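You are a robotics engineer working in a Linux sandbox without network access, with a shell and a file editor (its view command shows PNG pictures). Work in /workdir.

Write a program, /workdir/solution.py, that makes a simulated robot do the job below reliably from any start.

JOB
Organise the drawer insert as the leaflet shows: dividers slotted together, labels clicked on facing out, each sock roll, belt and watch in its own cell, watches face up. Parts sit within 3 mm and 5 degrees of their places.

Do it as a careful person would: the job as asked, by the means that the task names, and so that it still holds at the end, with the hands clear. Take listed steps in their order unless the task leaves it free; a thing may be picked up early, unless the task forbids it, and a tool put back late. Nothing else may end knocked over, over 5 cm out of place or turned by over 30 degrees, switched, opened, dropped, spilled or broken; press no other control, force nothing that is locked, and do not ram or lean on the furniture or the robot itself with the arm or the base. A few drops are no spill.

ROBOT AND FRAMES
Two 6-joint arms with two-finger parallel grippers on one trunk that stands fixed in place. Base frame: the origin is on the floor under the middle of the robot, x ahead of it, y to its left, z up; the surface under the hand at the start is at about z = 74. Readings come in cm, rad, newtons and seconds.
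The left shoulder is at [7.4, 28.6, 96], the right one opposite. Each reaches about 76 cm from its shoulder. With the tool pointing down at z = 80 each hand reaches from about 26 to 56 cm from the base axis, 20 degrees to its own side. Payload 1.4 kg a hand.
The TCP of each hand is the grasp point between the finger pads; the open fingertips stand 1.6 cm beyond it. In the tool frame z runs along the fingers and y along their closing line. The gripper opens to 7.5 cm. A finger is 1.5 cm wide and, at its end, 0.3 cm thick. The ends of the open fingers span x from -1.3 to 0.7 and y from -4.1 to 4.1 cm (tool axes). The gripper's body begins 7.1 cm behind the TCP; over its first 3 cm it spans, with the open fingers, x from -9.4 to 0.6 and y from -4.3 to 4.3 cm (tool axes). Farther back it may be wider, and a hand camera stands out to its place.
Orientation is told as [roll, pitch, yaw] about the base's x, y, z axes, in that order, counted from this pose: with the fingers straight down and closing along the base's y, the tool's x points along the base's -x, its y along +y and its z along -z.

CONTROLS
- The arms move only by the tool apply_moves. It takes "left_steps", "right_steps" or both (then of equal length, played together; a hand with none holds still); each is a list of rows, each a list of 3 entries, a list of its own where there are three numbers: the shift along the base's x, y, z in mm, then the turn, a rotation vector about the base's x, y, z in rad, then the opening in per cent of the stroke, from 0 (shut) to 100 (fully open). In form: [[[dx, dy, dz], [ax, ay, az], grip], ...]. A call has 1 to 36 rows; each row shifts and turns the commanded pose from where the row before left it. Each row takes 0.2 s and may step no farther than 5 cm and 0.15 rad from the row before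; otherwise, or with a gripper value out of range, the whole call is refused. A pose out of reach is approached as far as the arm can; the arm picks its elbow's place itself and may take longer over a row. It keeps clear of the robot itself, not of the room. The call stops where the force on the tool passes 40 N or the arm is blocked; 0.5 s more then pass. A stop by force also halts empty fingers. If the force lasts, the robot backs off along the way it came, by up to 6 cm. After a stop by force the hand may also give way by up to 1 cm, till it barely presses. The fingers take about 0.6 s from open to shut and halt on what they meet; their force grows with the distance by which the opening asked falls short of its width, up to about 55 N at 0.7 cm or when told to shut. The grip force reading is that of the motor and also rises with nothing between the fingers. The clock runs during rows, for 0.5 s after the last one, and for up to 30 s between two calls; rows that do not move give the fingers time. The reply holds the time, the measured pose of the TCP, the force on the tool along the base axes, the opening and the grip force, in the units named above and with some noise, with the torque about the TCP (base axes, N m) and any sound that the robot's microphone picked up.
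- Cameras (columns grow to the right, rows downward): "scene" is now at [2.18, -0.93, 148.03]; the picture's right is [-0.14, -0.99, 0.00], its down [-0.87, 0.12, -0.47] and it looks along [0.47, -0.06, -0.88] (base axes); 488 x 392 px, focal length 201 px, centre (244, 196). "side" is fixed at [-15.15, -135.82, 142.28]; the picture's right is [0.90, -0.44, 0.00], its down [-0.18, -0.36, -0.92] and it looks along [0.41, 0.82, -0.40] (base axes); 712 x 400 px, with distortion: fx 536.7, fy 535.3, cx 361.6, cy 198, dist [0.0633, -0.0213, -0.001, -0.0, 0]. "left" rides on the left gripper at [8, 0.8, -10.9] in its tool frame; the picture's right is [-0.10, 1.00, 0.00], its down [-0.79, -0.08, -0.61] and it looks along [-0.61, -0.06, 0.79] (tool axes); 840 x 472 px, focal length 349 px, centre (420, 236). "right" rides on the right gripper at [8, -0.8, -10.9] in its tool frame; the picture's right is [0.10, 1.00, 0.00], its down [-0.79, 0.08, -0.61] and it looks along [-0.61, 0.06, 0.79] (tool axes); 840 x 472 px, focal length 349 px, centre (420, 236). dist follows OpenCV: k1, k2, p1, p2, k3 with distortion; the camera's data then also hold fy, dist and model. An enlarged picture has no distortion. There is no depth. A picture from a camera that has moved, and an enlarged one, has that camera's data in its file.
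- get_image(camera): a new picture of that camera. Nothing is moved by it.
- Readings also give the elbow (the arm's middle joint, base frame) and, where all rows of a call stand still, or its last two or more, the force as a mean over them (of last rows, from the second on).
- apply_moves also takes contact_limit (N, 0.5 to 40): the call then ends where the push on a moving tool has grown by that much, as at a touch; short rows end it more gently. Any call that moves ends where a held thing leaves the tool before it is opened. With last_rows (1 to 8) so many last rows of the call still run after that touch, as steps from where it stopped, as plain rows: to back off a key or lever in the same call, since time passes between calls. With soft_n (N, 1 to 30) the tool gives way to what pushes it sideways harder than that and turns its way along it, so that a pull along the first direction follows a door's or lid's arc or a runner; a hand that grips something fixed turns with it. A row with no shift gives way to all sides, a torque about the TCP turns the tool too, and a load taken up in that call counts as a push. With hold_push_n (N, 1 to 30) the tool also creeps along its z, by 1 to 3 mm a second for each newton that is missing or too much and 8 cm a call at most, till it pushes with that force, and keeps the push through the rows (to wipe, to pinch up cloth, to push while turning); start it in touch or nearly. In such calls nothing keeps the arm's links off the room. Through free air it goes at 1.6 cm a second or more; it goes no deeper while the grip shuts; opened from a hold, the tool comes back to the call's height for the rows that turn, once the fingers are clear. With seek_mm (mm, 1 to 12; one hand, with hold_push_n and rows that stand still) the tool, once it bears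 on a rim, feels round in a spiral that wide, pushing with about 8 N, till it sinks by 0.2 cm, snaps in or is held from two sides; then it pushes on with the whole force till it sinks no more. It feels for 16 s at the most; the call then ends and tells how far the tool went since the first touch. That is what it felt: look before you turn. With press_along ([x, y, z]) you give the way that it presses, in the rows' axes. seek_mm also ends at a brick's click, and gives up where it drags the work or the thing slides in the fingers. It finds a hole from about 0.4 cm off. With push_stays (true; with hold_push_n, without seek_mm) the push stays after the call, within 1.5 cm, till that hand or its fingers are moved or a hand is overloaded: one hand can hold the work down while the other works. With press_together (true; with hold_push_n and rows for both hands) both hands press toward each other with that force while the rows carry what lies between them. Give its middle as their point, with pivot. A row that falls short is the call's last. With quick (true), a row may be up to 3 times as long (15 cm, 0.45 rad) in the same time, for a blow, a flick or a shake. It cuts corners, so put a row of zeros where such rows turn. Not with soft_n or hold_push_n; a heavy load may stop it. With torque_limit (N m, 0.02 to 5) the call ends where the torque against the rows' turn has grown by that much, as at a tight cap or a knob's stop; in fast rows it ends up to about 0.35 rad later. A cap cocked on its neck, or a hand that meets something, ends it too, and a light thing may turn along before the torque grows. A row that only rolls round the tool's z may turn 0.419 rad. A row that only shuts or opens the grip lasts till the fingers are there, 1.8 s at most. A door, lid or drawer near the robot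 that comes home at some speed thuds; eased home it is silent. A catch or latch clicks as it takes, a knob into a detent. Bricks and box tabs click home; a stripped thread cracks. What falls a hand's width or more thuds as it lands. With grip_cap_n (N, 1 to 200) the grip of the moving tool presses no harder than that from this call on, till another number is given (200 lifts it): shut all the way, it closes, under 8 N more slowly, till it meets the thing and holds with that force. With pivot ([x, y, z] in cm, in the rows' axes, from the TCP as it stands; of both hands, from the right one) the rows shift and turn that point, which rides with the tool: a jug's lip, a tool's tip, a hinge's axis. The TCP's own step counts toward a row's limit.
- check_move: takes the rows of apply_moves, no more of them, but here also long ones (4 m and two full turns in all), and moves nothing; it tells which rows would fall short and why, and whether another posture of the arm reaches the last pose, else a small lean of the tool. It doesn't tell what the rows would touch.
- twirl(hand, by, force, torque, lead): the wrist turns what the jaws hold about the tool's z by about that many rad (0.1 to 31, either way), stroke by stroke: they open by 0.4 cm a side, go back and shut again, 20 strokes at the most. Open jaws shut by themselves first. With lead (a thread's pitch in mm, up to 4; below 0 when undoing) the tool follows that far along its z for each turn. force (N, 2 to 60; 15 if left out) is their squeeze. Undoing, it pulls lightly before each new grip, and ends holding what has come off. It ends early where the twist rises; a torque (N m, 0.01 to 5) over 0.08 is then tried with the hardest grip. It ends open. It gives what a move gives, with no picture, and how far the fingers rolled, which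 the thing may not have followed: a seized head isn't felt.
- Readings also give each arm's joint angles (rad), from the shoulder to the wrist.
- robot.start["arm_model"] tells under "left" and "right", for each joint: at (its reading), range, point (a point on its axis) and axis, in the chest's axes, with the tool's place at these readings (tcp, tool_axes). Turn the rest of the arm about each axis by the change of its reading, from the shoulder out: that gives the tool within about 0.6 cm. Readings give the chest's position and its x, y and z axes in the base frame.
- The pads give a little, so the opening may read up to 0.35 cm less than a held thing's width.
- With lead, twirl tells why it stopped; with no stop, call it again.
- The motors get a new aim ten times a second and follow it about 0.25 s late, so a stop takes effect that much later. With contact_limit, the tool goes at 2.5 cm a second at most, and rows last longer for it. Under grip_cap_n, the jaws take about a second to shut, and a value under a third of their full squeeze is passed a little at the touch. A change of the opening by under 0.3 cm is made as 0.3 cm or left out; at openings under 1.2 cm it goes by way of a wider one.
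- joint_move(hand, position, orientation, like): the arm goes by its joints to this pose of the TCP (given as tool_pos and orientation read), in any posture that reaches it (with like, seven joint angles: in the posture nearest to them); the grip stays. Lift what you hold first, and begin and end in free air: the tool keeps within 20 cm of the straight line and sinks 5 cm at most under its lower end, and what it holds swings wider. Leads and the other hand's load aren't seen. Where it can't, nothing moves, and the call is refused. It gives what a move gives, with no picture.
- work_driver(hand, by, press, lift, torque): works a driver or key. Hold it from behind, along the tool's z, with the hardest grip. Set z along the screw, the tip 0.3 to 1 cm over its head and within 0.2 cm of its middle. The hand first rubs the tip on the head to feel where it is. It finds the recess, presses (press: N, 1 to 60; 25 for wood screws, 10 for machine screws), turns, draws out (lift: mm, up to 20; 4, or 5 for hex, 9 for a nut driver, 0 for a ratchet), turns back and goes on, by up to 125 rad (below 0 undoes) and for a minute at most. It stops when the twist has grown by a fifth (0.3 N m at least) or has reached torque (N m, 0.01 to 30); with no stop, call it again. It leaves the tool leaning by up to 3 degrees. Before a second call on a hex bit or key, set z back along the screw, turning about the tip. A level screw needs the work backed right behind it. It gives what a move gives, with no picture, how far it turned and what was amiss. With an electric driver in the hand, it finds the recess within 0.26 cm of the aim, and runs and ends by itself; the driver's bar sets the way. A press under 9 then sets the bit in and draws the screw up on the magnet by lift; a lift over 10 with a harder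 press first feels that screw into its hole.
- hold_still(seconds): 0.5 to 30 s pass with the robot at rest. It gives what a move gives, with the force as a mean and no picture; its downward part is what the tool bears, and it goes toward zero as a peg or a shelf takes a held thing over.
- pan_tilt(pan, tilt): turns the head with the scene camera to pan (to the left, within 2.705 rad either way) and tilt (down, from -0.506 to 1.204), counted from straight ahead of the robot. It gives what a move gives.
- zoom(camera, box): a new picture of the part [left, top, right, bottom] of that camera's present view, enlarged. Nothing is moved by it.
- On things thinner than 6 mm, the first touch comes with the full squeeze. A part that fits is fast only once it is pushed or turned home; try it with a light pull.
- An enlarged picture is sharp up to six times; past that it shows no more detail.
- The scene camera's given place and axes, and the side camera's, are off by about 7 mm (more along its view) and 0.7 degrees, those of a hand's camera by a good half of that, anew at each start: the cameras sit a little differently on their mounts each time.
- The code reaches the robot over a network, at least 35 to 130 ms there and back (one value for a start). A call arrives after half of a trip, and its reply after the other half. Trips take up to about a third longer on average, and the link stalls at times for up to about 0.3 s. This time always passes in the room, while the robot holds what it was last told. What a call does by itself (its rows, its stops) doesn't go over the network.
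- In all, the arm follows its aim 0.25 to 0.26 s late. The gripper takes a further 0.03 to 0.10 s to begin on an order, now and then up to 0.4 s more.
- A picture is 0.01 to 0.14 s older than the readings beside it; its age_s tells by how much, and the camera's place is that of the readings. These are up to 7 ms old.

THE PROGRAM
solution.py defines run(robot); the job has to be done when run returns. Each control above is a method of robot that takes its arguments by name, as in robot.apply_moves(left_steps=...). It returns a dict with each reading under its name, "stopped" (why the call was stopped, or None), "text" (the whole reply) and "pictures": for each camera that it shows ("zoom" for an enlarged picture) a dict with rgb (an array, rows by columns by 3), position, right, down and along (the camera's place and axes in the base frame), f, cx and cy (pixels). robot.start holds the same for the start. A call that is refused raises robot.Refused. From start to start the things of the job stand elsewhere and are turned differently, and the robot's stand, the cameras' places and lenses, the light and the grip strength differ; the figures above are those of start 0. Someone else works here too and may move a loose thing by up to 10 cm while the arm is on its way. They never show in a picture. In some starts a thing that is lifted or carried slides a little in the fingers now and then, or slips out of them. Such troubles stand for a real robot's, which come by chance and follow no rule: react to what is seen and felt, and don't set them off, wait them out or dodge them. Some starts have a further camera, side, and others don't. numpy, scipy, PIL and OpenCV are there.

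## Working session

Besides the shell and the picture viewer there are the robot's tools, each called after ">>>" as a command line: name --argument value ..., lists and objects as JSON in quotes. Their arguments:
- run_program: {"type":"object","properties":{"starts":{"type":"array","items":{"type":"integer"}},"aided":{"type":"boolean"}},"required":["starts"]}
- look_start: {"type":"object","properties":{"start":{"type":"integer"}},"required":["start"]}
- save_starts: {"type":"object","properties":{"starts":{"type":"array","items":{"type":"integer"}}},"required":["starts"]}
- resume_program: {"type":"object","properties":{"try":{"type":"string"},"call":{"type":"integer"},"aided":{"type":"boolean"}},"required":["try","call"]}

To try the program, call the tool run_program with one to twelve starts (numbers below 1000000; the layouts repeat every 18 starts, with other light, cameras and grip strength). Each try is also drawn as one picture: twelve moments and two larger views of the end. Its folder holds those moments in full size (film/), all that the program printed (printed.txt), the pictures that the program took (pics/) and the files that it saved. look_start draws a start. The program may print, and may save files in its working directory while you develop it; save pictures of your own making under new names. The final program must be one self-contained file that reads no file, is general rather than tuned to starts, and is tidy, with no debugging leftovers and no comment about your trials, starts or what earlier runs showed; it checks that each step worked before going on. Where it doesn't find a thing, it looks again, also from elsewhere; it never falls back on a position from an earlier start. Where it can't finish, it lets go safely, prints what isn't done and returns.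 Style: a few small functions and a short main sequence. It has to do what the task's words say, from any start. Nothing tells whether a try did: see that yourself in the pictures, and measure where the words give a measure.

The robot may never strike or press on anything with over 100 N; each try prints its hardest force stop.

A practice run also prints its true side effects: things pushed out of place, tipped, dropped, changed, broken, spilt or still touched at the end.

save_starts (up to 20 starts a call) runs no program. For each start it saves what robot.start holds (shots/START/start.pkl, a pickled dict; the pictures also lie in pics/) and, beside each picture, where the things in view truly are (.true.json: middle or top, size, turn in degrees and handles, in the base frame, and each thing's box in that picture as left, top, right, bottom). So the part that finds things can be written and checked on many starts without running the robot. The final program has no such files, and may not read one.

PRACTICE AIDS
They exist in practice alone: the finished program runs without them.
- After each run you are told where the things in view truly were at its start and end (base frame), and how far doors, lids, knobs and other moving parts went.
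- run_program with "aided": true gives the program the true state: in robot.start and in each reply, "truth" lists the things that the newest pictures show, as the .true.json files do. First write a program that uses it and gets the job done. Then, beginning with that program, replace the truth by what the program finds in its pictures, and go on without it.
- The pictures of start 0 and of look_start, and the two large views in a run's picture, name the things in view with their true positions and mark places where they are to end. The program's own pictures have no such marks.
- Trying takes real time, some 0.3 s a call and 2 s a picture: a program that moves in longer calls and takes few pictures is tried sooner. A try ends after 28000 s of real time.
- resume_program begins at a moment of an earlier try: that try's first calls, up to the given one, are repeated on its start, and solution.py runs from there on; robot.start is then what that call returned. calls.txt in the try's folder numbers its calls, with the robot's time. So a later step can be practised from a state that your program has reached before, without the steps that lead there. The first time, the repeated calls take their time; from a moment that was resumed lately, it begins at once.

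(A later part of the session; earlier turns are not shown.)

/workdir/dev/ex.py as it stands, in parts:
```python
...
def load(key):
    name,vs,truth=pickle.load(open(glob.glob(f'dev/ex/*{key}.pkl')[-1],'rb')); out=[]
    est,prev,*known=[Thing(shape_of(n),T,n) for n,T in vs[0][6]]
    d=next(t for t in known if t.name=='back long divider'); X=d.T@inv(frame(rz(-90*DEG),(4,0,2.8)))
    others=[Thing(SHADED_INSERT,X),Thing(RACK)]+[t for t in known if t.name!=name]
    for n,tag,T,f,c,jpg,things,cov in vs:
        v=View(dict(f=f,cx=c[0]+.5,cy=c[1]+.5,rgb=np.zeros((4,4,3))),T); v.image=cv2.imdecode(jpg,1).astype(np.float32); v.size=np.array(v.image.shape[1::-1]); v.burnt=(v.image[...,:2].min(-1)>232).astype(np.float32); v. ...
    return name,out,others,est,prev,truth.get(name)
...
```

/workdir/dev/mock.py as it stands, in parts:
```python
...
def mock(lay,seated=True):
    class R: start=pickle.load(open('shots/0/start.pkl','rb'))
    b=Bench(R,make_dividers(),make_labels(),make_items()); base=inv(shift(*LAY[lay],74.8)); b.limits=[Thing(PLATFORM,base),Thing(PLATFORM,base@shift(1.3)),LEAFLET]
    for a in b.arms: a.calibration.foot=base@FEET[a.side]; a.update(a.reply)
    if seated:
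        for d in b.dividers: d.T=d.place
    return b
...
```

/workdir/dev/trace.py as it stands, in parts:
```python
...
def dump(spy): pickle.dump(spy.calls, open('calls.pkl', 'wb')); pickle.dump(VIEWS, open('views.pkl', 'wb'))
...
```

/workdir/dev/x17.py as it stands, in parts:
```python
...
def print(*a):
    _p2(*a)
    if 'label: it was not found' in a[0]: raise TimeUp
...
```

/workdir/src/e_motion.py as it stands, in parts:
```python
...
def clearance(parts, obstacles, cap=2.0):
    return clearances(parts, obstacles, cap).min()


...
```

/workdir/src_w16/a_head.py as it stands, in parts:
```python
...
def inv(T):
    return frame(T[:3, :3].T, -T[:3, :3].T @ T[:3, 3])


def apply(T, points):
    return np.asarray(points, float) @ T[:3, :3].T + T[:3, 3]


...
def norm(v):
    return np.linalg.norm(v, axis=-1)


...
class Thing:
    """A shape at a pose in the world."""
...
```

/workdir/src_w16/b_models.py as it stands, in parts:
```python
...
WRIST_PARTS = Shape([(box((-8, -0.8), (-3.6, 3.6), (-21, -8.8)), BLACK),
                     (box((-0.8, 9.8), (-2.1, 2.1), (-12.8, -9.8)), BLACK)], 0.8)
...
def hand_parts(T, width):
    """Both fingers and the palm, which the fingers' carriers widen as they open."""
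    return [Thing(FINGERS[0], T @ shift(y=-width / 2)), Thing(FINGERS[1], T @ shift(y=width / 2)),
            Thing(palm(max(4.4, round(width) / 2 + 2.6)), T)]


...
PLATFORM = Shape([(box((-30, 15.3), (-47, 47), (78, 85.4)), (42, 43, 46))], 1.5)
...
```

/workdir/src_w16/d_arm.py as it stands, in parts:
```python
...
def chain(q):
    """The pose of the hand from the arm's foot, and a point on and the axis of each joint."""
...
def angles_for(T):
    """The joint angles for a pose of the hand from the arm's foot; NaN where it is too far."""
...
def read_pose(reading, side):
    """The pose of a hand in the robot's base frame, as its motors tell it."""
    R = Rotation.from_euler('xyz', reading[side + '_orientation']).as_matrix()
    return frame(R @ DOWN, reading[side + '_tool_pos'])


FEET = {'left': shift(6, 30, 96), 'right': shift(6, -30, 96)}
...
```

>>> resume_program --try "055_start211" --call 833

```text
start 211: the program ran to its end; ended at 2345 s after 268 calls; force stops 0; side effects: none; picture: runs/057_start211/film.png
truly, at the start (base frame, cm): drawer insert middle [45.5, 11.0, 78.0], turned -90.0 degrees; long divider middle [47.5, 31.5, 76.8], turned 0.0 degrees; long divider middle [47.5, 35.3, 76.8], turned 0.0 degrees; short divider middle [47.5, 39.1, 76.8], turned 0.0 degrees; short divider middle [47.5, 42.9, 76.8], turned 0.0 degrees; short divider middle [47.5, 46.7, 76.8], turned 0.0 degrees; sock roll middle [51.9, -11.0, 77.2], turned -96.0 degrees; sock roll middle [34.5, -19.8, 77.2], turned -90.0 degrees; sock roll middle [51.9, -28.6, 77.2], turned -84.0 degrees; sock roll middle [43.2, -11.0, 77.2], turned -96.0 degrees; sock roll middle [60.6, -19.8, 77.2], turned -90.0 degrees; sock roll middle [43.6,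 -30.3, 77.2], turned -58.0 degrees; coiled belt middle [62.8, -32.3, 76.3], turned -76.0 degrees; coiled belt middle [34.5, -11.0, 76.3], turned 20.0 degrees; coiled belt middle [43.2, -19.8, 76.3], turned 130.0 degrees; padded watch middle [60.6, -11.0, 77.0], turned -90.0 degrees
truly, at the end (base frame, cm): drawer insert middle [45.5, 11.0, 78.0], turned -90.0 degrees; long divider middle [49.6, 11.1, 77.6], turned -90.0 degrees; long divider middle [41.6, 11.1, 77.6], turned -90.0 degrees; short divider middle [45.5, 3.5, 77.6], turned 0.0 degrees; short divider middle [45.6, 11.0, 77.6], turned 0.0 degrees; short divider middle [45.6, 18.6, 77.6], turned 0.0 degrees; sock roll middle [53.6, 22.2, 78.0], turned -90.0 degrees; sock roll middle [45.6, 22.4, 78.0], turned -90.0 degrees; sock roll middle [37.7, 22.2, 78.0], turned -90.0 degrees; sock roll middle [53.5, 14.8, 78.0], turned -91.0 degrees; sock roll middle [45.5, 14.7, 78.0], turned -90.0 degrees; sock roll middle [37.6, 14.7, 78.0], turned 90.0 degrees; coiled belt middle [53.5, 7.3, 77.1], turned -111.0 degrees; coiled belt middle [34.5, -11.0, 76.3], turned 20.0 degrees; coiled belt middle [37.6, 7.4, 77.1], turned -101.0 degrees; padded watch middle [53.4, -0.1, 77.8], turned -90.0 degrees
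[np.True_, np.True_, np.True_, np.True_, np.True_, np.True_, np.True_, False, np.True_, np.True_, False, False]
```

```bash
cd /workdir && for d in $(ls -d runs/* | tail -2); do echo $d; grep -E "^(MOVE|PRINT|DRAG|NO PLAN|  judged|  looked)" $d/log.txt | cut -c1-150; done
```

```text
runs/056_start206
MOVE grey sock 651 left 5.6 from [-10.9  -32.9   -0.12] [yaw -75 lean 35] to [ 0.   11.25  1.4 ] [yaw -0 lean 35] set_down t 1372.7
PRINT 656 grey sock: the left arm stopped: row 3 (row 3: the arm would meet the robot's body; short by 0.3 cm and 0.0 rad)
PRINT 665 grey sock: the right arm stopped: row 19 (row 19: the arm would meet the robot's body; short by 0.1 cm and 0.07 rad)
PRINT 672 grey sock: the right arm stopped: row 13 (row 13: the arm would meet the robot's body; short by 0.4 cm and 0.035 rad)
PRINT 681 grey sock: the right arm stopped: row 15 (row 15: the arm would meet the robot's body; short by 0.2 cm and 0.07 rad)
  judged grey sock 45.52 75.5 False
  judged blue watch 32.06 89.6 False
MOVE blue watch 698 right 4.45 from [-13.62 -40.26   0.  ] [yaw -0 lean 0] to [  0.   -11.25   0.95] [yaw 90 lean 0] set_down t 1478.2
PRINT 726 blue watch: the fingers do not get down beside it
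PRINT 735 blue watch: the right arm stopped: row 18 (row 18: the arm would meet the robot's body; short by 0.4 cm and 0.052 rad)
  judged blue watch 31.35 79.4 False
MOVE blue watch 745 right 4.45 from [-13.66 -39.46   0.  ] [yaw -11 lean 0] to [  0.   -11.25   0.95] [yaw 90 lean 0] set_down t 1589.4
PRINT 749 blue watch: the right arm stopped: row 5 (row 5: the arm would meet the robot's body; short by 0.3 cm and 0.0 rad)
  judged blue watch 31.35 79.9 False
  looked around 764 []
MOVE blue watch 764 right 5.25 from [-13.7  -39.43   0.  ] [yaw 80 lean -12] to [  6.   -24.     0.15] [yaw -0 lean -12] set_down t 1658.5
PRINT 768 blue watch: the right arm stopped: row 5 (row 5: the arm would meet the robot's body; short by 1.0 cm and 0.0 rad)
  judged blue watch 31.34 78.9 False
runs/057_start211
  judged black belt 40.59 0.0 False
  judged cream belt 30.53 0.0 False
  looked around 866 ['cream belt']
MOVE black belt 866 right 5.7 from [ 17.37 -43.24   0.  ] [yaw -13 lean 35] to [ -6.   -28.     0.15] [yaw -30 lean 35] set_down t 1820.2
  judged black belt 28.06 0.0 False
MOVE black belt 907 left 5.7 from [ -6.03 -28.04   0.  ] [yaw -40 lean 28] to [ 8.   -3.75  1.9 ] [yaw -45 lean 28] set_down t 1715.0
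PRINT 923 black belt: the left arm stopped: stopped in row 10 (left hand): the held thing left the tool; the commanded pose is now the measured one
  judged black belt 27.65 0.0 False
MOVE black belt 935 left 5.7 from [ -6.08 -27.53   0.  ] [yaw -30 lean 28] to [ 8.   -3.75  1.9 ] [yaw -45 lean 28] set_down t 1960.7
  judged black belt 0.09 0.0 True
MOVE cream belt 969 right 5.7 from [ -9.45 -34.23   0.  ] [yaw -85 lean 10] to [-8.   -3.75  1.9 ] [yaw 45 lean 10] set_down t 1996.4
  judged cream belt 0.26 0.0 False
DRAG cream belt 1030 [0.21 0.15] left [yaw 53 lean 0] True
  judged cream belt 0.12 0.0 True
MOVE gold watch 1048 right 5.25 from [ 15.11 -22.06  -0.03] [yaw -1 lean 34] to [  8.   -11.25   1.9 ] [yaw -0 lean 35] set_down t 2160.0
  judged gold watch 0.15 0.8 True
```

```bash
cd /workdir && sed -n 1,48p src/d_arm.py; grep -n "^FEET" src/*.py; sed -n 26,30p src/b_models.py; cat > dev/s11.py <<'E'
exec(open('/workdir/dev/mock.py').read())
bad,good=[],[]
for d in sorted(glob.glob('runs/0[2-5]*/calls.pkl')):
    try: C=pickle.load(open(d,'rb'))
    except Exception: continue
    for n,name,kw,r in C:
        s='right' if 'right_steps' in kw else 'left' if 'left_steps' in kw else None
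        if not s: continue
        hit=any("robot's body" in str(v) for k,v in r.items() if k!='text'); p=r[s+'_tool_pos']
        if hit or (p[0]<32 and abs(p[1])<52) or p[1]*(1 if s=='left' else -1)<-10: (bad if hit else good).append((d[5:-10],n,s,read_pose(r,s),read_pose(r,'left' if s=='right' else 'right')))
pickle.dump((bad,good),open('dev/s11.pkl','wb')); print(len(bad),len(good))
for d,n,s,T,O in bad:
    q=angles_for(inv(FEET[s])@T); P=apply(FEET[s],chain(q)[1])
    print(d,n,s[0],'tcp',T[:3,3].round(),'cam',apply(T,(9,0,-11)).round(1),'back',apply(T,(-9.4,0,-8)).round(1),'wrist',P[4].round(),P[3].round(),'elb',P[2].round(),'plat %.1f'%clearance(hand_parts(T,6)+[Thing(WRIST_PARTS,T)],[Thing(PLATFORM)],20))
E
timeout 500 python dev/s11.py | cut -c1-190 | tail -42
```

```text
# ---------------------------------------------------------------- the arms

DOWN = np.diag([-1.0, 1, -1])
UPPER_ARM, FOREARM, WRIST, HAND = 26.4, np.array([24.5, 0, 6]), 7.4, np.array([-4.4, 0, -16.63])
JOINT_LOW = np.array([-2.4, -1.2, 0.58, -1.46, -1.45, -1.97])
JOINT_HIGH = np.array([2.4, 1.9, 2.9, 1.46, 1.45, 1.97])
TUCKED = np.array([0.1, 1.7, 1.1])       # shoulder, elbow and wrist that hold the hand high and near
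STIFFNESS = np.array([80, 80, 80, 10, 10, 10])                 # N m per rad
SAG = np.array([0, 0.02, 0.025, 0.15, 0.25, 0])                # degrees per N m of the arm's own weight
LOAD_FRICTION = np.array([0, 0.045, 0, 0, 0.04, 0])


def hand_pose(p, yaw=0.0, pitch=0.0, roll=0.0):
    """A pose of the hand; it points down at first, and a pitch leans it the way it faces."""
    return frame(rz(yaw) @ ry(-pitch) @ rx(roll) @ DOWN, p)


def chain(q):
    """The pose of the hand from the arm's foot, and a point on and the axis of each joint."""
    turned = rz(q[0])
    shoulder = 2 * turned[:, 0]
    elbow = shoulder + UPPER_ARM * (turned @ ry(q[1]))[:, 2]
    wrist = elbow + turned @ ry(q[1] + q[2] - np.pi / 2) @ FOREARM
    pitched = turned @ ry(q[1] + q[2] + q[3] - np.pi)
    knuckle = wrist - WRIST * pitched[:, 2]
    R = pitched @ rx(q[4]) @ rz(q[5])
    return (frame(R @ DOWN, knuckle + R @ HAND),
            np.array([0 * elbow, shoulder, elbow, wrist, knuckle, knuckle]),
            np.array([turned[:, 2], *[turned[:, 1]] * 3, pitched[:, 0], R[:, 2]]))


def angles_for(T):
    """The joint angles for a pose of the hand from the arm's foot; NaN where it is too far."""
    R = T[:3, :3] @ DOWN
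    knuckle = T[:3, 3] - R @ HAND
    turn = np.arctan2(knuckle[1], knuckle[0])
    M = rz(-turn) @ R
    pitch = np.arctan2(M[0, 2], M[2, 2])
    r = np.hypot(*knuckle[:2]) - 2 + WRIST * np.sin(pitch)
    z = knuckle[2] + WRIST * np.cos(pitch)
    length = np.hypot(FOREARM[0], FOREARM[2])
    cos = (r * r + z * z - UPPER_ARM ** 2 - length ** 2) / (2 * UPPER_ARM * length)
    bend = np.arccos(cos) if abs(cos) <= 1 else np.nan
    shoulder = np.arctan2(r, z) - np.arctan2(length * np.sin(bend), UPPER_ARM + length * cos)
    elbow = bend + np.arctan2(FOREARM[2], FOREARM[0])
    return np.array([turn, shoulder, elbow, np.pi + pitch - shoulder - elbow,
                     -np.arcsin(np.clip(M[1, 2], -1, 1)), np.arctan2(M[1, 0], M[1, 1])])

src/d_arm.py:137:FEET = {'left': shift(6, 30, 96), 'right': shift(6, -30, 96)}
def palm(half):
    return Shape([(np.vstack([box((-6.2, 1.1), (-half, half), (-5.0,)),
                              box((-9.4, 1.1), (-half, half), (-6.4, -8.8))]), BLACK)], 0.8)


30 18763
026_start44 828 r tcp [27. 17. 82.] cam [33.9 16.3 94.5] back [16.4 17.4 88.3] wrist [20. 17. 98.] [ 20.  16. 105.] elb [ 13.  -7. 111.] plat 1.2
026_start44 841 r tcp [27. 17. 83.] cam [33.6 16.3 95.5] back [16.2 17.5 88.7] wrist [19. 17. 98.] [ 19.  17. 106.] elb [ 12.  -7. 111.] plat 1.6
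026_start44 851 r tcp [27. 17. 83.] cam [33.1 16.2 95.6] back [16.1 17.6 88. ] wrist [19. 17. 98.] [ 19.  17. 105.] elb [ 12.  -7. 111.] plat 0.9
026_start44 859 r tcp [27. 17. 85.] cam [32.  16.2 97.9] back [15.4 17.6 89.5] wrist [18. 17. 99.] [ 17.  16. 107.] elb [ 12.  -8. 112.] plat 2.2
033_start98 633 l tcp [ 23. -28.  82.] cam [ 20.  -14.7  84.5] back [ 23.7 -30.4  93.8] wrist [ 21. -21.  97.] [ 20. -17. 103.] elb [ 13.   6. 110.] plat 1.2
038_start129 1072 l tcp [ 28. -18.  82.] cam [ 35.4 -13.2  93.4] back [ 18.6 -20.5  90.2] wrist [ 23. -18.  99.] [ 23. -17. 106.] elb [ 14.   6. 109.] plat 2.3
042_start152 630 l tcp [ 23. -28.  82.] cam [ 19.9 -14.5  85.5] back [ 23.7 -30.4  94.5] wrist [ 22. -21.  98.] [ 20. -17. 104.] elb [ 13.   6. 110.] plat 1.3
042_start152 654 l tcp [ 23. -28.  83.] cam [ 19.8 -14.5  86. ] back [ 23.8 -30.4  94.9] wrist [ 21. -21.  99.] [ 20. -17. 105.] elb [ 13.   6. 110.] plat 1.5
042_start152 1158 r tcp [ 20. -31.  87.] cam [ 12.6 -26.7  98.7] back [ 30.5 -28.2  93.6] wrist [ 27. -25. 102.] [ 28. -24. 109.] elb [  7. -30. 122.] plat 4.1
042_start152 1172 r tcp [ 22. -33.  85.] cam [ 13.9 -30.   96.1] back [ 30.8 -36.7  92.1] wrist [ 27. -35. 101.] [ 27. -35. 108.] elb [  7. -30. 122.] plat 3.8
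050_start170 626 l tcp [ 23. -28.  81.] cam [ 20.1 -14.9  84.5] back [ 23.9 -30.8  93.5] wrist [ 22. -22.  97.] [ 20. -17. 103.] elb [ 13.   6. 109.] plat 1.2
050_start170 635 r tcp [ 23. -30.  87.] cam [ 13.5 -31.8  96.8] back [ 31.4 -36.   93.9] wrist [ 26. -38. 102.] [ 26. -38. 109.] elb [  6. -30. 122.] plat 4.5
050_start170 1122 r tcp [ 22. -33.  83.] cam [ 14.4 -28.6  94.4] back [ 30.4 -37.1  90.1] wrist [ 27. -35.  99.] [ 27. -35. 106.] elb [  8. -30. 122.] plat 2.8
050_start170 1124 r tcp [ 21. -33.  83.] cam [ 14.3 -28.6  94.3] back [ 30.3 -37.   90.1] wrist [ 27. -35.  99.] [ 27. -35. 106.] elb [  8. -30. 122.] plat 2.8
055_start206 653 l tcp [ 23. -28.  83.] cam [ 19.9 -14.7  85.8] back [ 23.7 -30.5  95. ] wrist [ 22. -21.  99.] [ 20. -17. 104.] elb [ 13.   7. 110.] plat 1.4
055_start206 662 r tcp [ 23. -30.  87.] cam [ 13.8 -31.   97.1] back [ 31.3 -36.3  93.6] wrist [ 26. -38. 102.] [ 26. -38. 109.] elb [  6. -30. 122.] plat 3.9
055_start206 671 r tcp [ 23. -30.  86.] cam [ 12.6 -33.1  95.7] back [ 31.2 -33.4  94.4] wrist [ 25. -36. 102.] [ 25. -36. 109.] elb [  5. -30. 122.] plat 5.4
055_start206 689 l tcp [ 23. -28.  83.] cam [ 19.9 -14.6  85.7] back [ 23.8 -30.3  95.1] wrist [ 22. -21.  99.] [ 20. -17. 104.] elb [ 13.   7. 110.] plat 1.5
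055_start206 698 r tcp [ 23. -30.  87.] cam [ 13.7 -30.9  97.2] back [ 31.1 -36.4  93.5] wrist [ 26. -38. 102.] [ 26. -38. 109.] elb [  6. -30. 122.] plat 3.8
055_start206 950 r tcp [ 23. -30.  87.] cam [ 13.8 -31.   97.2] back [ 31.3 -36.3  93.6] wrist [ 26. -38. 102.] [ 26. -38. 109.] elb [  6. -30. 122.] plat 3.9
055_start206 959 r tcp [ 23. -30.  86.] cam [ 12.9 -32.7  95.8] back [ 31.5 -33.1  94.6] wrist [ 26. -36. 102.] [ 26. -36. 110.] elb [  5. -30. 122.] plat 5.7
055_start206 1334 r tcp [ 22. -33.  83.] cam [ 14.3 -29.2  94.5] back [ 30.7 -37.   90.2] wrist [ 27. -35.  99.] [ 27. -35. 107.] elb [  8. -31. 122.] plat 2.9
055_start206 1336 r tcp [ 21. -33.  83.] cam [ 14.2 -29.1  94.4] back [ 30.6 -36.8  90.1] wrist [ 27. -35.  99.] [ 27. -35. 106.] elb [  8. -31. 122.] plat 2.8
056_start206 656 l tcp [ 23. -28.  83.] cam [ 19.8 -14.7  85.9] back [ 23.7 -30.4  95.2] wrist [ 21. -21.  99.] [ 20. -17. 104.] elb [ 13.   7. 110.] plat 1.4
056_start206 665 r tcp [ 23. -30.  87.] cam [ 13.7 -30.6  97.4] back [ 31.  -36.5  93.4] wrist [ 26. -38. 102.] [ 26. -38. 109.] elb [  6. -30. 122.] plat 3.7
056_start206 672 r tcp [ 23. -29.  87.] cam [ 14.  -27.2  98.2] back [ 29.8 -36.5  94.8] wrist [ 24. -36. 103.] [ 24. -36. 111.] elb [  3. -29. 122.] plat 3.9
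056_start206 681 r tcp [ 22. -24.  86.] cam [ 10.5 -22.7  95. ] back [ 28.9 -19.6  95.4] wrist [ 22. -18. 103.] [ 22. -18. 110.] elb [  4. -31. 122.] plat 3.6
056_start206 735 r tcp [ 20. -32.  86.] cam [ 13.5 -28.2  98.2] back [ 29.3 -36.6  93. ] wrist [ 26. -34. 102.] [ 27. -34. 109.] elb [  6. -30. 122.] plat 1.9
056_start206 749 r tcp [ 22. -33.  83.] cam [ 14.3 -29.3  94.1] back [ 30.9 -36.6  89.9] wrist [ 27. -35.  99.] [ 27. -35. 106.] elb [  8. -31. 122.] plat 2.6
056_start206 768 r tcp [ 21. -33.  82.] cam [ 19.8 -39.5  95.1] back [ 23.8 -22.6  88.3] wrist [ 23. -26.  98.] [ 24. -25. 105.] elb [  6. -30. 122.] plat 1.2
```

```bash
cd /workdir && cat > dev/s12.py <<'E'
exec(open('/workdir/dev/mock.py').read())
bad,good=pickle.load(open('dev/s11.pkl','rb'))
def feat(s,T):
    q=angles_for(inv(FEET[s])@T); P=apply(T,WRIST_PARTS.points)
    return q[0]*(1 if s=='right' else -1), norm((P-FEET[s][:3,3])[:,:2]).min(), apply(T,(9,0,-11))[2], q[1]
B=np.array([feat(s,T) for _,_,s,T,_ in bad]); G=np.array([feat(s,T) for _,_,s,T,_ in good])
print(B[B[:,0]>1].T); print(B[B[:,0]<1].T[1:3])
print(G[np.argsort(-G[:,0])[:200:12]].T); print(G[np.argsort(G[:,1])[:100:6]].T[1:3])
E
timeout 300 python dev/s12.py; grep -n "limits" src/*.py | cut -c1-170; sed -n 74,80p src/b_models.py
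```

```text
[[ 1.29  1.3   1.31  1.33  1.28  1.23  1.28  1.28  1.28  1.28  1.28  1.28]
 [44.44 44.49 44.45 44.13 44.95 46.64 44.82 44.83 45.22 45.   44.93 45.02]
 [94.5  95.5  95.63 97.86 84.48 93.39 85.49 86.05 84.54 85.81 85.72 85.9 ]
 [ 0.97  0.97  0.96  0.92  1.03  1.05  1.02  1.02  1.06  1.02  1.01  1.01]]
[[ 5.85  6.52  6.91  6.65  6.54  6.76  6.01  6.6   6.75  6.18  6.7   6.52  6.54  6.1   6.54  5.79  6.69 12.46]
 [98.68 96.13 96.77 94.39 94.34 97.12 95.73 97.2  97.23 95.83 94.51 94.43 97.42 98.2  94.98 98.24 94.06 95.07]]
[[  1.33   1.3    1.3    1.28   1.28   1.28   1.27   1.27   1.27   1.27   1.27   1.26   1.26   1.25   1.25   1.23   1.23]
 [ 38.63  43.8   43.6   44.47  44.67  45.19  42.69  45.12  45.34  44.98  42.64  45.4   44.92  45.4   45.1   46.6   44.8 ]
 [101.11  97.55 101.89  95.25  86.42  84.34  90.48  87.3   85.1   90.62  90.98  84.62  92.13  85.    98.02  93.11  91.94]
 [  0.86   0.96   0.88   0.97   1.01   1.07   0.85   1.01   1.07   0.95   0.84   1.14   1.02   1.15   0.99   1.05   1.  ]]
[[  1.58   5.92   6.01   6.24   6.39   6.42   6.46   6.5    6.51   6.54   6.56   6.59   6.6    6.62   6.64   6.65   6.66]
 [103.54  95.12  95.73  91.68  89.34  89.34  89.3   88.84 104.5   96.1   88.81  89.27  91.28  89.19  89.17  90.31  96.28]]
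src/e_motion.py:72:        """How far (rad) the joints would be from their limits at a pose; below 0: out of reach."""
src/f_bench.py:38:        self.unseen, self.limits, self.focus = [UNSEEN], [], np.zeros(3)
src/f_bench.py:48:        return self.things(*but, *[part for part in self.parts if not part.known]) + self.limits[:1]
src/f_bench.py:54:        return self.limits + [clutter(*np.round(self.focus[:2]))]
src/f_bench.py:76:            arm.swing(goal, self.obstacles(arm) if self.limits else [])
src/f_bench.py:107:        close.cover = view.cover + [t for arm in self.arms if arm.side != view.camera and self.limits
src/f_bench.py:133:        self.head, self.limits = view, [Thing(PLATFORM, base), Thing(PLATFORM, base @ shift(1.3)), LEAFLET]
src/f_bench.py:221:                        and all(t.distance(sight).min() > 0.3 for t in self.kit + self.limits)):
SHORT = divider_shape(11.95, sorted(LONG_X), -1, BEECH)
LEAFLET = Thing(Shape([(box((28, 60), (-70, 0), (8, 35)), BLACK)], 3))
UNSEEN = Thing(Shape([(box((-17, 22), (-52, -17), (0, 4.8)), BLACK)], 3))   # where the items lie about
PLATFORM = Shape([(box((-30, 15.3), (-47, 47), (78, 85.4)), (42, 43, 46))], 1.5)


@functools.lru_cache(None)
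```

```bash
cd /workdir; ls; cat src/e_motion.py
```

```text
dev
final_v1.py
final_v2.py
final_v3.py
final_v4.py
final_v5.py
pics
runs
shots
solution.py
src
src_w10
src_w11
src_w12
src_w13
src_w14
src_w15
src_w16
src_w6
src_w7
src_w8
src_w9
start0
# ---------------------------------------------------------------- moving an arm

def clearances(parts, obstacles, cap):
    """The least distance of each obstacle from these things, up to cap."""
    points = np.vstack([apply(t.T, t.shape.points) for t in parts])
    low, high, least = points.min(0) - cap, points.max(0) + cap, np.full(len(obstacles), float(cap))
    for k, obstacle in enumerate(obstacles):
        corners = apply(obstacle.T, obstacle.shape.corners)
        if (corners.min(0) < high).all() and (corners.max(0) > low).all():
            least[k] = obstacle.distance(points, cap).min()
            edges = apply(obstacle.T, obstacle.shape.points)
            edges = edges[((edges > low) & (edges < high)).all(1)]
            if len(edges):
                least[k] = min(least[k], *[t.distance(edges, cap).min() for t in parts])
    return least


def clearance(parts, obstacles, cap=2.0):
    return clearances(parts, obstacles, cap).min()


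def raised(hand, height):
    """A hand's pose moved up, square to its closing line."""
    up = np.array([0, 0, 1]) - hand[2, 1] * hand[:3, 1]
    return shift(*up * height / norm(up)) @ hand


def eased(count):
    return (1 - np.cos(np.pi * np.arange(1, count + 1) / count)) / 2


class Arm:
    """Brings a hand to true poses in the world, against the friction in the arm's joints."""

    def __init__(self, robot, side):
        self.robot, self.side = robot, side
        mount = inv(read_pose(robot.start, side)) @ camera_pose(robot.start['pictures'][side])
        self.calibration = Calibration(FEET[side], mount)
        self.command = inv(FEET[side]) @ read_pose(robot.start, side)
        self.q = self.aim = angles_for(self.command)
        self.play, self.bias = np.zeros(6), np.zeros(6)
        self.drag = np.array([0.19, 0.32, 0.36, 0.47, 0.4, 0.3]) * DEG
        self.opening, self.held, self.hold, self.span = 7.5, None, None, 0.0
        self.heard, self.astray = '', False
        self.barred = []                # postures that the robot would not go into
        self.update(robot.start)

    def update(self, reply):
        q = angles_for(inv(FEET[self.side]) @ read_pose(reply, self.side))
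        self.play = np.clip(self.play + (q - self.q) / (0.15 * DEG), -1, 1)
        self.q, self.reply, self.width = q, reply, reply[self.side + '_width']
        self.T = self.calibration.hand(q, self.play)
        if self.held:
            self.held.T = self.T @ self.hold
        if self.width < 0.4 * self.span or 'left the tool' in str(reply.get('stopped')):
            self.held = None

    def parts(self, T=None, width=None):
        """The hand and what it holds, at a pose."""
        T = self.T if T is None else T
        parts = hand_parts(T, self.width if width is None else width) + [Thing(WRIST_PARTS, T)]
        return parts + ([Thing(self.held.shape, T @ self.hold)] if self.held else [])

    def outline(self):
        """All of the arm that can hide something from another camera."""
        joints = apply(self.calibration.foot, chain(self.q)[1][1:5])
        cube = box(*[(-4.5, 4.5)] * 3)
        links = Shape([(np.vstack([a + cube, b + cube]), BLACK) for a, b in zip(joints, joints[1:])], 50)
        return self.parts()[:4] + [Thing(links)]

    def room(self, T):
        """How far (rad) the joints would be from their limits at a pose; below 0: out of reach."""
        q = self.calibration.angles(T, rounds=1)
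        bars = [0.3 * abs(q - posture).max() for posture in self.barred]
        return np.nan_to_num(np.concatenate([q - JOINT_LOW, JOINT_HIGH - q, bars]).min(), nan=-1.0)

    def send(self, aims, **options):
        """Commands these joint angles, one row each or more where the step is long."""
        grain = np.repeat([0.01, 0.01 * DEG], 3)                # the robot rounds each row to this
        rows, poses, held = [], [self.command], self.held
        for pose in [chain(aim)[0] for aim in aims]:
            step = gap(poses[-1], pose)
            for left in range(int(max(norm(step[:3]) / 4.5, norm(step[3:]) / 0.14)) + 1, 0, -1):
                step = np.round(gap(poses[-1], pose) / left / grain) * grain
                poses.append(nudge(poses[-1], step))
                rows.append([list(step[:3] * 10), list(step[3:]), self.opening / 0.075])
        for k in range(0, len(rows), 36):
            self.update(self.robot.apply_moves(**{self.side + '_steps': rows[k:k + 36]}, **options))
            self.aim, self.command = aims[-1], poses[min(k + 36, len(rows))]
            self.heard += str(self.reply.get('heard', ''))
            faults = [text for key, text in self.reply.items()
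                      if text and (key == 'stopped' or 'out of reach' in key)]
            if any("robot's body" in str(text) for text in faults):
                self.barred.append(aims[-1])
            if faults or held is not self.held:
                self.aim, self.command, self.astray = self.q, chain(self.q)[0], True
                raise Trouble(f'the {self.side} arm stopped: {(faults + ["the grip is empty"])[0]}')

    def back_off(self, height=6.0):
        """Lifts the hand from what it may touch; after a stop, it also sets the commanded pose anew."""
        for rise in (height, height / 2):
            if self.room(raised(self.T, rise)) > 0:
                self.slide(raised(self.T, rise), 1.0, not self.astray)
                break
        if self.astray:
            aim, self.astray = np.clip(self.q, JOINT_LOW, JOINT_HIGH), False
            T = FEET[self.side] @ chain(aim)[0]
            angles = Rotation.from_matrix(T[:3, :3] @ DOWN).as_euler('xyz')
            with contextlib.suppress(self.robot.Refused):
                self.update(self.robot.joint_move(
                    hand=self.side, position=list(T[:3, 3]), orientation=list(angles),
                    like=self.reply[self.side + '_joint angles']))
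                self.aim, self.command = aim, chain(aim)[0]

    def lag(self, q, way):
        """By how much joints that move these ways stay behind their aims, from friction and weight."""
        load = weight_torques(*chain(q)) * DEG
        return self.bias - SAG * load + (self.drag + LOAD_FRICTION * abs(load)) * way

    def follow(self, path, free=True):
        """Moves through these joint angles, each aimed beyond by what its friction will take."""
        before, at, lead, way, aims = self.q, self.q, self.aim - self.q, np.zeros(6), []
        for q in path:
            moves = abs(q - at) > 0.07 * DEG
            way, at = np.where(moves, np.sign(q - at), way), np.where(moves, q, at)
            aims.append(at + np.where(way, self.lag(at, way), lead))
        self.send(aims + aims[-1:])
        if free:
            short = np.clip(at - self.q, -0.6 * DEG, 0.6 * DEG) * abs(way)
            stuck = abs(self.q - before) < 0.04 * DEG
            self.bias = 0.9 * self.bias + np.where(stuck, 0.06 * DEG * way, 0.12 * short)
            self.drag = np.maximum(self.drag + 0.04 * short * way, 0.1 * DEG)

    def slide(self, T, step=1.0, free=True):
        """Moves the hand in a straight line."""
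        x = gap(self.T, T)
        count = int(1.6 * max(norm(x[:3]), 25 * norm(x[3:])) / step) + 1
        poses = [nudge(self.T, s * x) for s in eased(count)]
        if min(self.room(pose) for pose in poses) < -0.04:
            raise Trouble(f'a pose is out of reach of the {self.side} arm')
        change = self.calibration.angles(T) - self.q
        play = np.where(abs(change) > 0.3 * DEG, np.sign(change), self.play)
        self.follow([self.calibration.angles(pose, play) for pose in poses], free)

    def settle(self, T, within=0.1, points=np.zeros((1, 3)), tries=8):
        """Slides to a pose and corrects till the given points of the hand are near their places."""
        for _ in range(tries):
            miss = norm(apply(self.T, points) - apply(T, points)).max()
            if miss < within and norm(gap(self.T, T)[3:]) < 10 * DEG * within:
                break
            self.slide(T)

    def descend(self, T, within):
        """Settles at a pose a little lower down, unless the hand catches on something."""
        for _ in range(2):
            self.slide(T, 0.7, False)
            if self.T[2, 3] < T[2, 3] + 0.6:
                return self.settle(T, within, tries=5)
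        raise Trouble('the hand has caught on something')

    def urge(self, T):
        """Aims farther by as much as the hand has stayed short of a pose."""
        short = self.calibration.angles(T, self.play) - self.q
        self.send([self.aim + s * short for s in (0.5, 1, 1)])

    def bear(self, T, force, point):
        """Aims at a pose and so far beyond it that the arm's soft joints push with this force (N)."""
        q = self.calibration.angles(T)
        hand, points, axes = chain(q)
        X = hand @ inv(T)
        torques = np.cross(axes, apply(X, point) - points) @ X[:3, :3] @ force / 100
        goal = q + torques / STIFFNESS + self.lag(q, np.tanh(torques / STIFFNESS / DEG))
        self.send([self.aim + s * (goal - self.aim) for s in (0.25, 0.5, 0.75, 1, 1)])

    def relax(self):
        """Takes the strain off the joints where they stand."""
        self.bear(self.T, np.zeros(3), self.T[:3, 3])

    def swing(self, goal, obstacles, margin=1.5, tries=2):
        """Moves by the joints to these angles, in an arc high or near enough to clear the obstacles."""
        def room(q):
            return clearances(self.parts(self.calibration.hand(q, 0)), obstacles, margin)

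        needed = np.minimum(room(self.q), room(goal))
        needed = np.minimum(needed - 0.15, 0.7 * needed)
        for rise, tuck in ((0, 0), (0.1, 0), (0.2, 0), (0.35, 0), (0.1, 0.4), (0.2, 0.7), (0.5, 0), (0, 1),
                           (0.35, 1)):
            s = eased(int(max(abs(goal - self.q).max(), 2 * rise + tuck) / 0.05) + 3)
            path, arc = self.q + np.outer(s, goal - self.q), 4 * s * (1 - s)
            path[:, 1:4] += tuck * arc[:, None] * (TUCKED - path[:, 1:4])
            path[:, 1] -= rise * np.sqrt(arc)
            if all((room(q) >= needed).all() for q in path):
                return self.follow(path.clip(JOINT_LOW - 0.04, JOINT_HIGH + 0.04))
        if tries == 1:
            raise Trouble(f'no free way for the {self.side} arm')
        self.back_off(4)
        self.swing(goal, obstacles, margin / 2, tries - 1)

    def grip(self, opening, rows=3, **options):
        self.opening = float(np.clip(opening, 0, 7.5))
        self.send([self.aim] * rows, **options)

    def take(self, thing):
        self.held, self.hold = thing, inv(self.T) @ thing.T

    def let_go(self, extra=0.9):
        self.held = None
        self.grip(max(self.width, self.span) + extra)
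        self.back_off()
```

```bash
cd /workdir; cat src/d_arm.py; cat dev/s7.py; cat dev/s12.py; cat dev/sub.py; cat dev/final.py
```

```text
# ---------------------------------------------------------------- the arms

DOWN = np.diag([-1.0, 1, -1])
UPPER_ARM, FOREARM, WRIST, HAND = 26.4, np.array([24.5, 0, 6]), 7.4, np.array([-4.4, 0, -16.63])
JOINT_LOW = np.array([-2.4, -1.2, 0.58, -1.46, -1.45, -1.97])
JOINT_HIGH = np.array([2.4, 1.9, 2.9, 1.46, 1.45, 1.97])
TUCKED = np.array([0.1, 1.7, 1.1])       # shoulder, elbow and wrist that hold the hand high and near
STIFFNESS = np.array([80, 80, 80, 10, 10, 10])                 # N m per rad
SAG = np.array([0, 0.02, 0.025, 0.15, 0.25, 0])                # degrees per N m of the arm's own weight
LOAD_FRICTION = np.array([0, 0.045, 0, 0, 0.04, 0])


def hand_pose(p, yaw=0.0, pitch=0.0, roll=0.0):
    """A pose of the hand; it points down at first, and a pitch leans it the way it faces."""
    return frame(rz(yaw) @ ry(-pitch) @ rx(roll) @ DOWN, p)


def chain(q):
    """The pose of the hand from the arm's foot, and a point on and the axis of each joint."""
    turned = rz(q[0])
    shoulder = 2 * turned[:, 0]
    elbow = shoulder + UPPER_ARM * (turned @ ry(q[1]))[:, 2]
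    wrist = elbow + turned @ ry(q[1] + q[2] - np.pi / 2) @ FOREARM
    pitched = turned @ ry(q[1] + q[2] + q[3] - np.pi)
    knuckle = wrist - WRIST * pitched[:, 2]
    R = pitched @ rx(q[4]) @ rz(q[5])
    return (frame(R @ DOWN, knuckle + R @ HAND),
            np.array([0 * elbow, shoulder, elbow, wrist, knuckle, knuckle]),
            np.array([turned[:, 2], *[turned[:, 1]] * 3, pitched[:, 0], R[:, 2]]))


def angles_for(T):
    """The joint angles for a pose of the hand from the arm's foot; NaN where it is too far."""
    R = T[:3, :3] @ DOWN
    knuckle = T[:3, 3] - R @ HAND
    turn = np.arctan2(knuckle[1], knuckle[0])
    M = rz(-turn) @ R
    pitch = np.arctan2(M[0, 2], M[2, 2])
    r = np.hypot(*knuckle[:2]) - 2 + WRIST * np.sin(pitch)
    z = knuckle[2] + WRIST * np.cos(pitch)
    length = np.hypot(FOREARM[0], FOREARM[2])
    cos = (r * r + z * z - UPPER_ARM ** 2 - length ** 2) / (2 * UPPER_ARM * length)
    bend = np.arccos(cos) if abs(cos) <= 1 else np.nan
    shoulder = np.arctan2(r, z) - np.arctan2(length * np.sin(bend), UPPER_ARM + length * cos)
    elbow = bend + np.arctan2(FOREARM[2], FOREARM[0])
    return np.array([turn, shoulder, elbow, np.pi + pitch - shoulder - elbow,
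                     -np.arcsin(np.clip(M[1, 2], -1, 1)), np.arctan2(M[1, 0], M[1, 1])])


def weight_torques(T, points, axes):
    """About what each joint bears of the arm's own weight (N m)."""
    middles = np.vstack([(points[:-1] + points[1:]) / 2, apply(T, [-3.5, 0, -9])])
    masses = np.triu(np.tile([0, 1.4, 1.0, 0.4, 0.4, 0.9], (6, 1)))
    lever = masses @ middles - masses.sum(1)[:, None] * points
    return 0.098 * (lever[:, 0] * axes[:, 1] - lever[:, 1] * axes[:, 0])


USUAL = np.array([0, 0.5, 1.4, np.pi - 1.9, 0, 0])
USUAL_HAND = chain(USUAL)[0]


class Calibration:
    """Learns, picture by picture, where a hand and its camera truly are for the angles read."""
    SIGMA = np.r_[np.array([1, 1, 1, 4, 3, 4]) * DEG,    # zero of each joint
                  [1.0] * 3, [1.5 * DEG] * 3,            # foot of the arm
                  [0.1] * 3, [0.45 * DEG] * 3,           # length of the hand, turn of its camera
                  np.array([0, .1, .1, .5, .5, .5]) * DEG + 1e-6,    # sag under weight
                  [0.12 * DEG] * 6,                      # play, by the way a joint last moved
                  [0.4] * 3, 0.15]                       # trim of the readings, and its limit
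    NOISE = spread(0.03, 0.08)

    def __init__(self, foot, mount):
        self.foot, self.mount = foot, mount
        self.x, self.cov, self.sightings = np.zeros(34), np.eye(34), []

    def offset(self, q, play, p):
        """The true angles less those read, which are trimmed to place the hand well in a usual posture."""
        T, points, axes = chain(q)
        trim = 0.85 * (USUAL_HAND - chain(USUAL + p[:6])[0])[:3, 3] + p[30:33]
        turns = np.linalg.solve(np.c_[np.cross(axes, T[:3, 3] - points), axes].T, np.r_[trim, 0, 0, 0])
        turns /= max(1, abs(turns).max() / 0.13 / np.exp(p[33]))
        return p[:6] + p[18:24] * weight_torques(T, points, axes) + p[24:30] * play + turns

    def hand(self, q, play, x=None):
        p = self.SIGMA * (self.x if x is None else x)
        return nudge(self.foot, p[6:12]) @ chain(q + self.offset(q, play, p))[0] @ shift(*p[12:15])

    def angles(self, T, play=0.0, rounds=4):
        p = self.SIGMA * self.x
        q = true = angles_for(inv(nudge(self.foot, p[6:12])) @ T @ shift(*-p[12:15]))
        for _ in range(0 if np.isnan(true).any() else rounds):
            q = true - self.offset(q, play, p)
        return q

    def camera(self, q, play, x=None):
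        x = self.x if x is None else x
        turn = nudge(np.eye(4), np.r_[0, 0, 0, (self.SIGMA * x)[15:18]])
        return self.hand(q, play, x) @ turn @ self.mount

    def rates(self, q, play):
        T = self.camera(q, play)
        return np.array([gap(T, self.camera(q, play, self.x + d)) for d in np.eye(34) / 50]).T * 50

    def doubt(self, rates):
        return np.linalg.cholesky(rates @ self.cov @ rates.T + 4 * self.NOISE @ self.NOISE.T)

    def learn(self, q, play, rates, camera, info):
        info = np.linalg.solve(np.eye(6) + info @ self.NOISE @ self.NOISE.T, info)
        self.sightings = [s for s in self.sightings if abs(s[0] - q).max() > 0.03][-80:]
        self.sightings.append((q, play, rates, camera, info))
        self.solve()

    def solve(self):
        """Fits the sightings, giving most weight to those near the last one."""
        for stage in range(3):
            total, pull = np.eye(34), -self.x
            for q, play, rates, camera, info in self.sightings:
                miss = gap(self.camera(q, play), camera)
                weight = info / (1 + (miss @ info @ miss / 25 if stage else 0))
                weight /= 1 + (norm(q - self.sightings[-1][0]) / 0.6) ** 2
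                total, pull = total + rates.T @ weight @ rates, pull + rates.T @ weight @ miss
            self.cov = np.linalg.inv(total)
            self.x = self.x + self.cov @ pull

    def renew(self):
        """Fits all sightings afresh, about what has been learnt so far."""
        self.sightings = [(q, play, self.rates(q, play), *rest) for q, play, _, *rest in self.sightings]
        self.solve()


def read_pose(reading, side):
    """The pose of a hand in the robot's base frame, as its motors tell it."""
    R = Rotation.from_euler('xyz', reading[side + '_orientation']).as_matrix()
    return frame(R @ DOWN, reading[side + '_tool_pos'])


FEET = {'left': shift(6, 30, 96), 'right': shift(6, -30, 96)}


def find_mount(pictures, mount, width):
    """Where a hand's camera truly sits on it, from the outline of the fingers in its pictures."""
    pads = View(pictures[0], mount).pixel(box((-1.5, -0.5), (-width / 2, width / 2), (-3, -1)))
    dark = [(sample(p['rgb'], pads).mean() + 20) ** -3 for p in pictures]     # glare on them hides it
    view = View(dict(pictures[0], rgb=np.average([p['rgb'] for p in pictures], 0, dark)), mount)
    *parts, body = hand_parts(np.eye(4), width)
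    parts, view.cover = [Thing(BACKDROP)] + parts, [body]
    share, _ = search(view, parts, [], spread(0.5, 0.2), np.zeros(3), 0.9, 8)
    return inv(parts[0].T) @ view.T, share
exec(open('/workdir/dev/ck.py').read())
def log(*a): pass
if sys.argv[1]=='high': Item.HOLDS['sock'][1][2][4.8]=LAST_RESORT
for d in ('runs/050_start179','runs/051_start180','runs/051_start185'):
    b=load_ck(max(glob.glob(d+'/ck_*'),key=lambda f:int(f.split('/')[-1].split('_')[1])))
    for it in b.items[:6]:
        s=''; T=it.T
        for x,y,a in ((0,0,6),(.15,.15,-8),(-.15,-.15,8),(0,.1,15),(-.8,0,5),(.3,-.4,5)):
            it.T=shift(x,y)@it.place@frame(rz(a*DEG)); it.failed=[]; b.focus=it.middle()
            arm,g,_=plan_move(b,it); s+=' -   ' if not arm else ' %s%.1f'%(arm.side[0],g.cost)
        it.T=T; print(d[-3:],'%-11s'%it.name,s,flush=True)
exec(open('/workdir/dev/mock.py').read())
bad,good=pickle.load(open('dev/s11.pkl','rb'))
def feat(s,T):
    q=angles_for(inv(FEET[s])@T); P=apply(T,WRIST_PARTS.points)
    return q[0]*(1 if s=='right' else -1), norm((P-FEET[s][:3,3])[:,:2]).min(), apply(T,(9,0,-11))[2], q[1]
B=np.array([feat(s,T) for _,_,s,T,_ in bad]); G=np.array([feat(s,T) for _,_,s,T,_ in good])
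print(B[B[:,0]>1].T); print(B[B[:,0]<1].T[1:3])
print(G[np.argsort(-G[:,0])[:200:12]].T); print(G[np.argsort(G[:,1])[:100:6]].T[1:3])
def _p(f): return f if '.' in f else '/workdir/src/%s.py'%f
def sub(f,*pairs):
    f=_p(f); s=open(f).read()
    for a,b in zip(pairs[::2],pairs[1::2]):
        assert s.count(a)==1,(f,a,s.count(a)); s=s.replace(a,b)
    open(f,'w').write(s)
def between(f,a,b,new):
    f=_p(f); s=open(f).read(); i=s.index(a); j=s.index(b,i) if b else len(s); open(f,'w').write(s[:i]+new+s[j:])
"""Builds the clean solution.py from src."""
import ast, glob, re
text = '\n\n'.join(open(f).read().strip('\n') + '\n' for f in sorted(glob.glob('/workdir/src/[a-z]_*.py')))
def dev(n):
    if isinstance(n, ast.Expr) and isinstance(n.value, ast.Call) and getattr(n.value.func, 'id', '') in ('log', 'keep', 'checkpoint'): return True
    return isinstance(n, (ast.For, ast.If)) and not n.orelse and all(map(dev, n.body))
cuts = []
def walk(n):
    for c in ast.iter_child_nodes(n):
        cuts.append(c) if dev(c) else walk(c)
walk(ast.parse(text))
lines = text.split('\n')
for n in sorted(cuts, key=lambda n: (-n.lineno, -n.col_offset)):
    assert n.lineno == n.end_lineno
    l = lines[n.lineno - 1]; l = (l[:n.col_offset] + l[n.end_col_offset:]).rstrip('; ')
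    lines[n.lineno - 1] = l if l.strip() else None
text = '\n'.join(l for l in lines if l is not None)
ast.parse(text); open('/workdir/solution.py', 'w').write(text)
for i, l in enumerate(text.split('\n'), 1):
    if len(l) > 115 or re.search(r'\b(log|keep|describe|checkpoint)\(', l.replace('np.log', '')) or 'robot.n' in l or re.search(r';\s*\w+\(', l): print(i, len(l), l)
print(len(text.split('\n')), 'lines')
```

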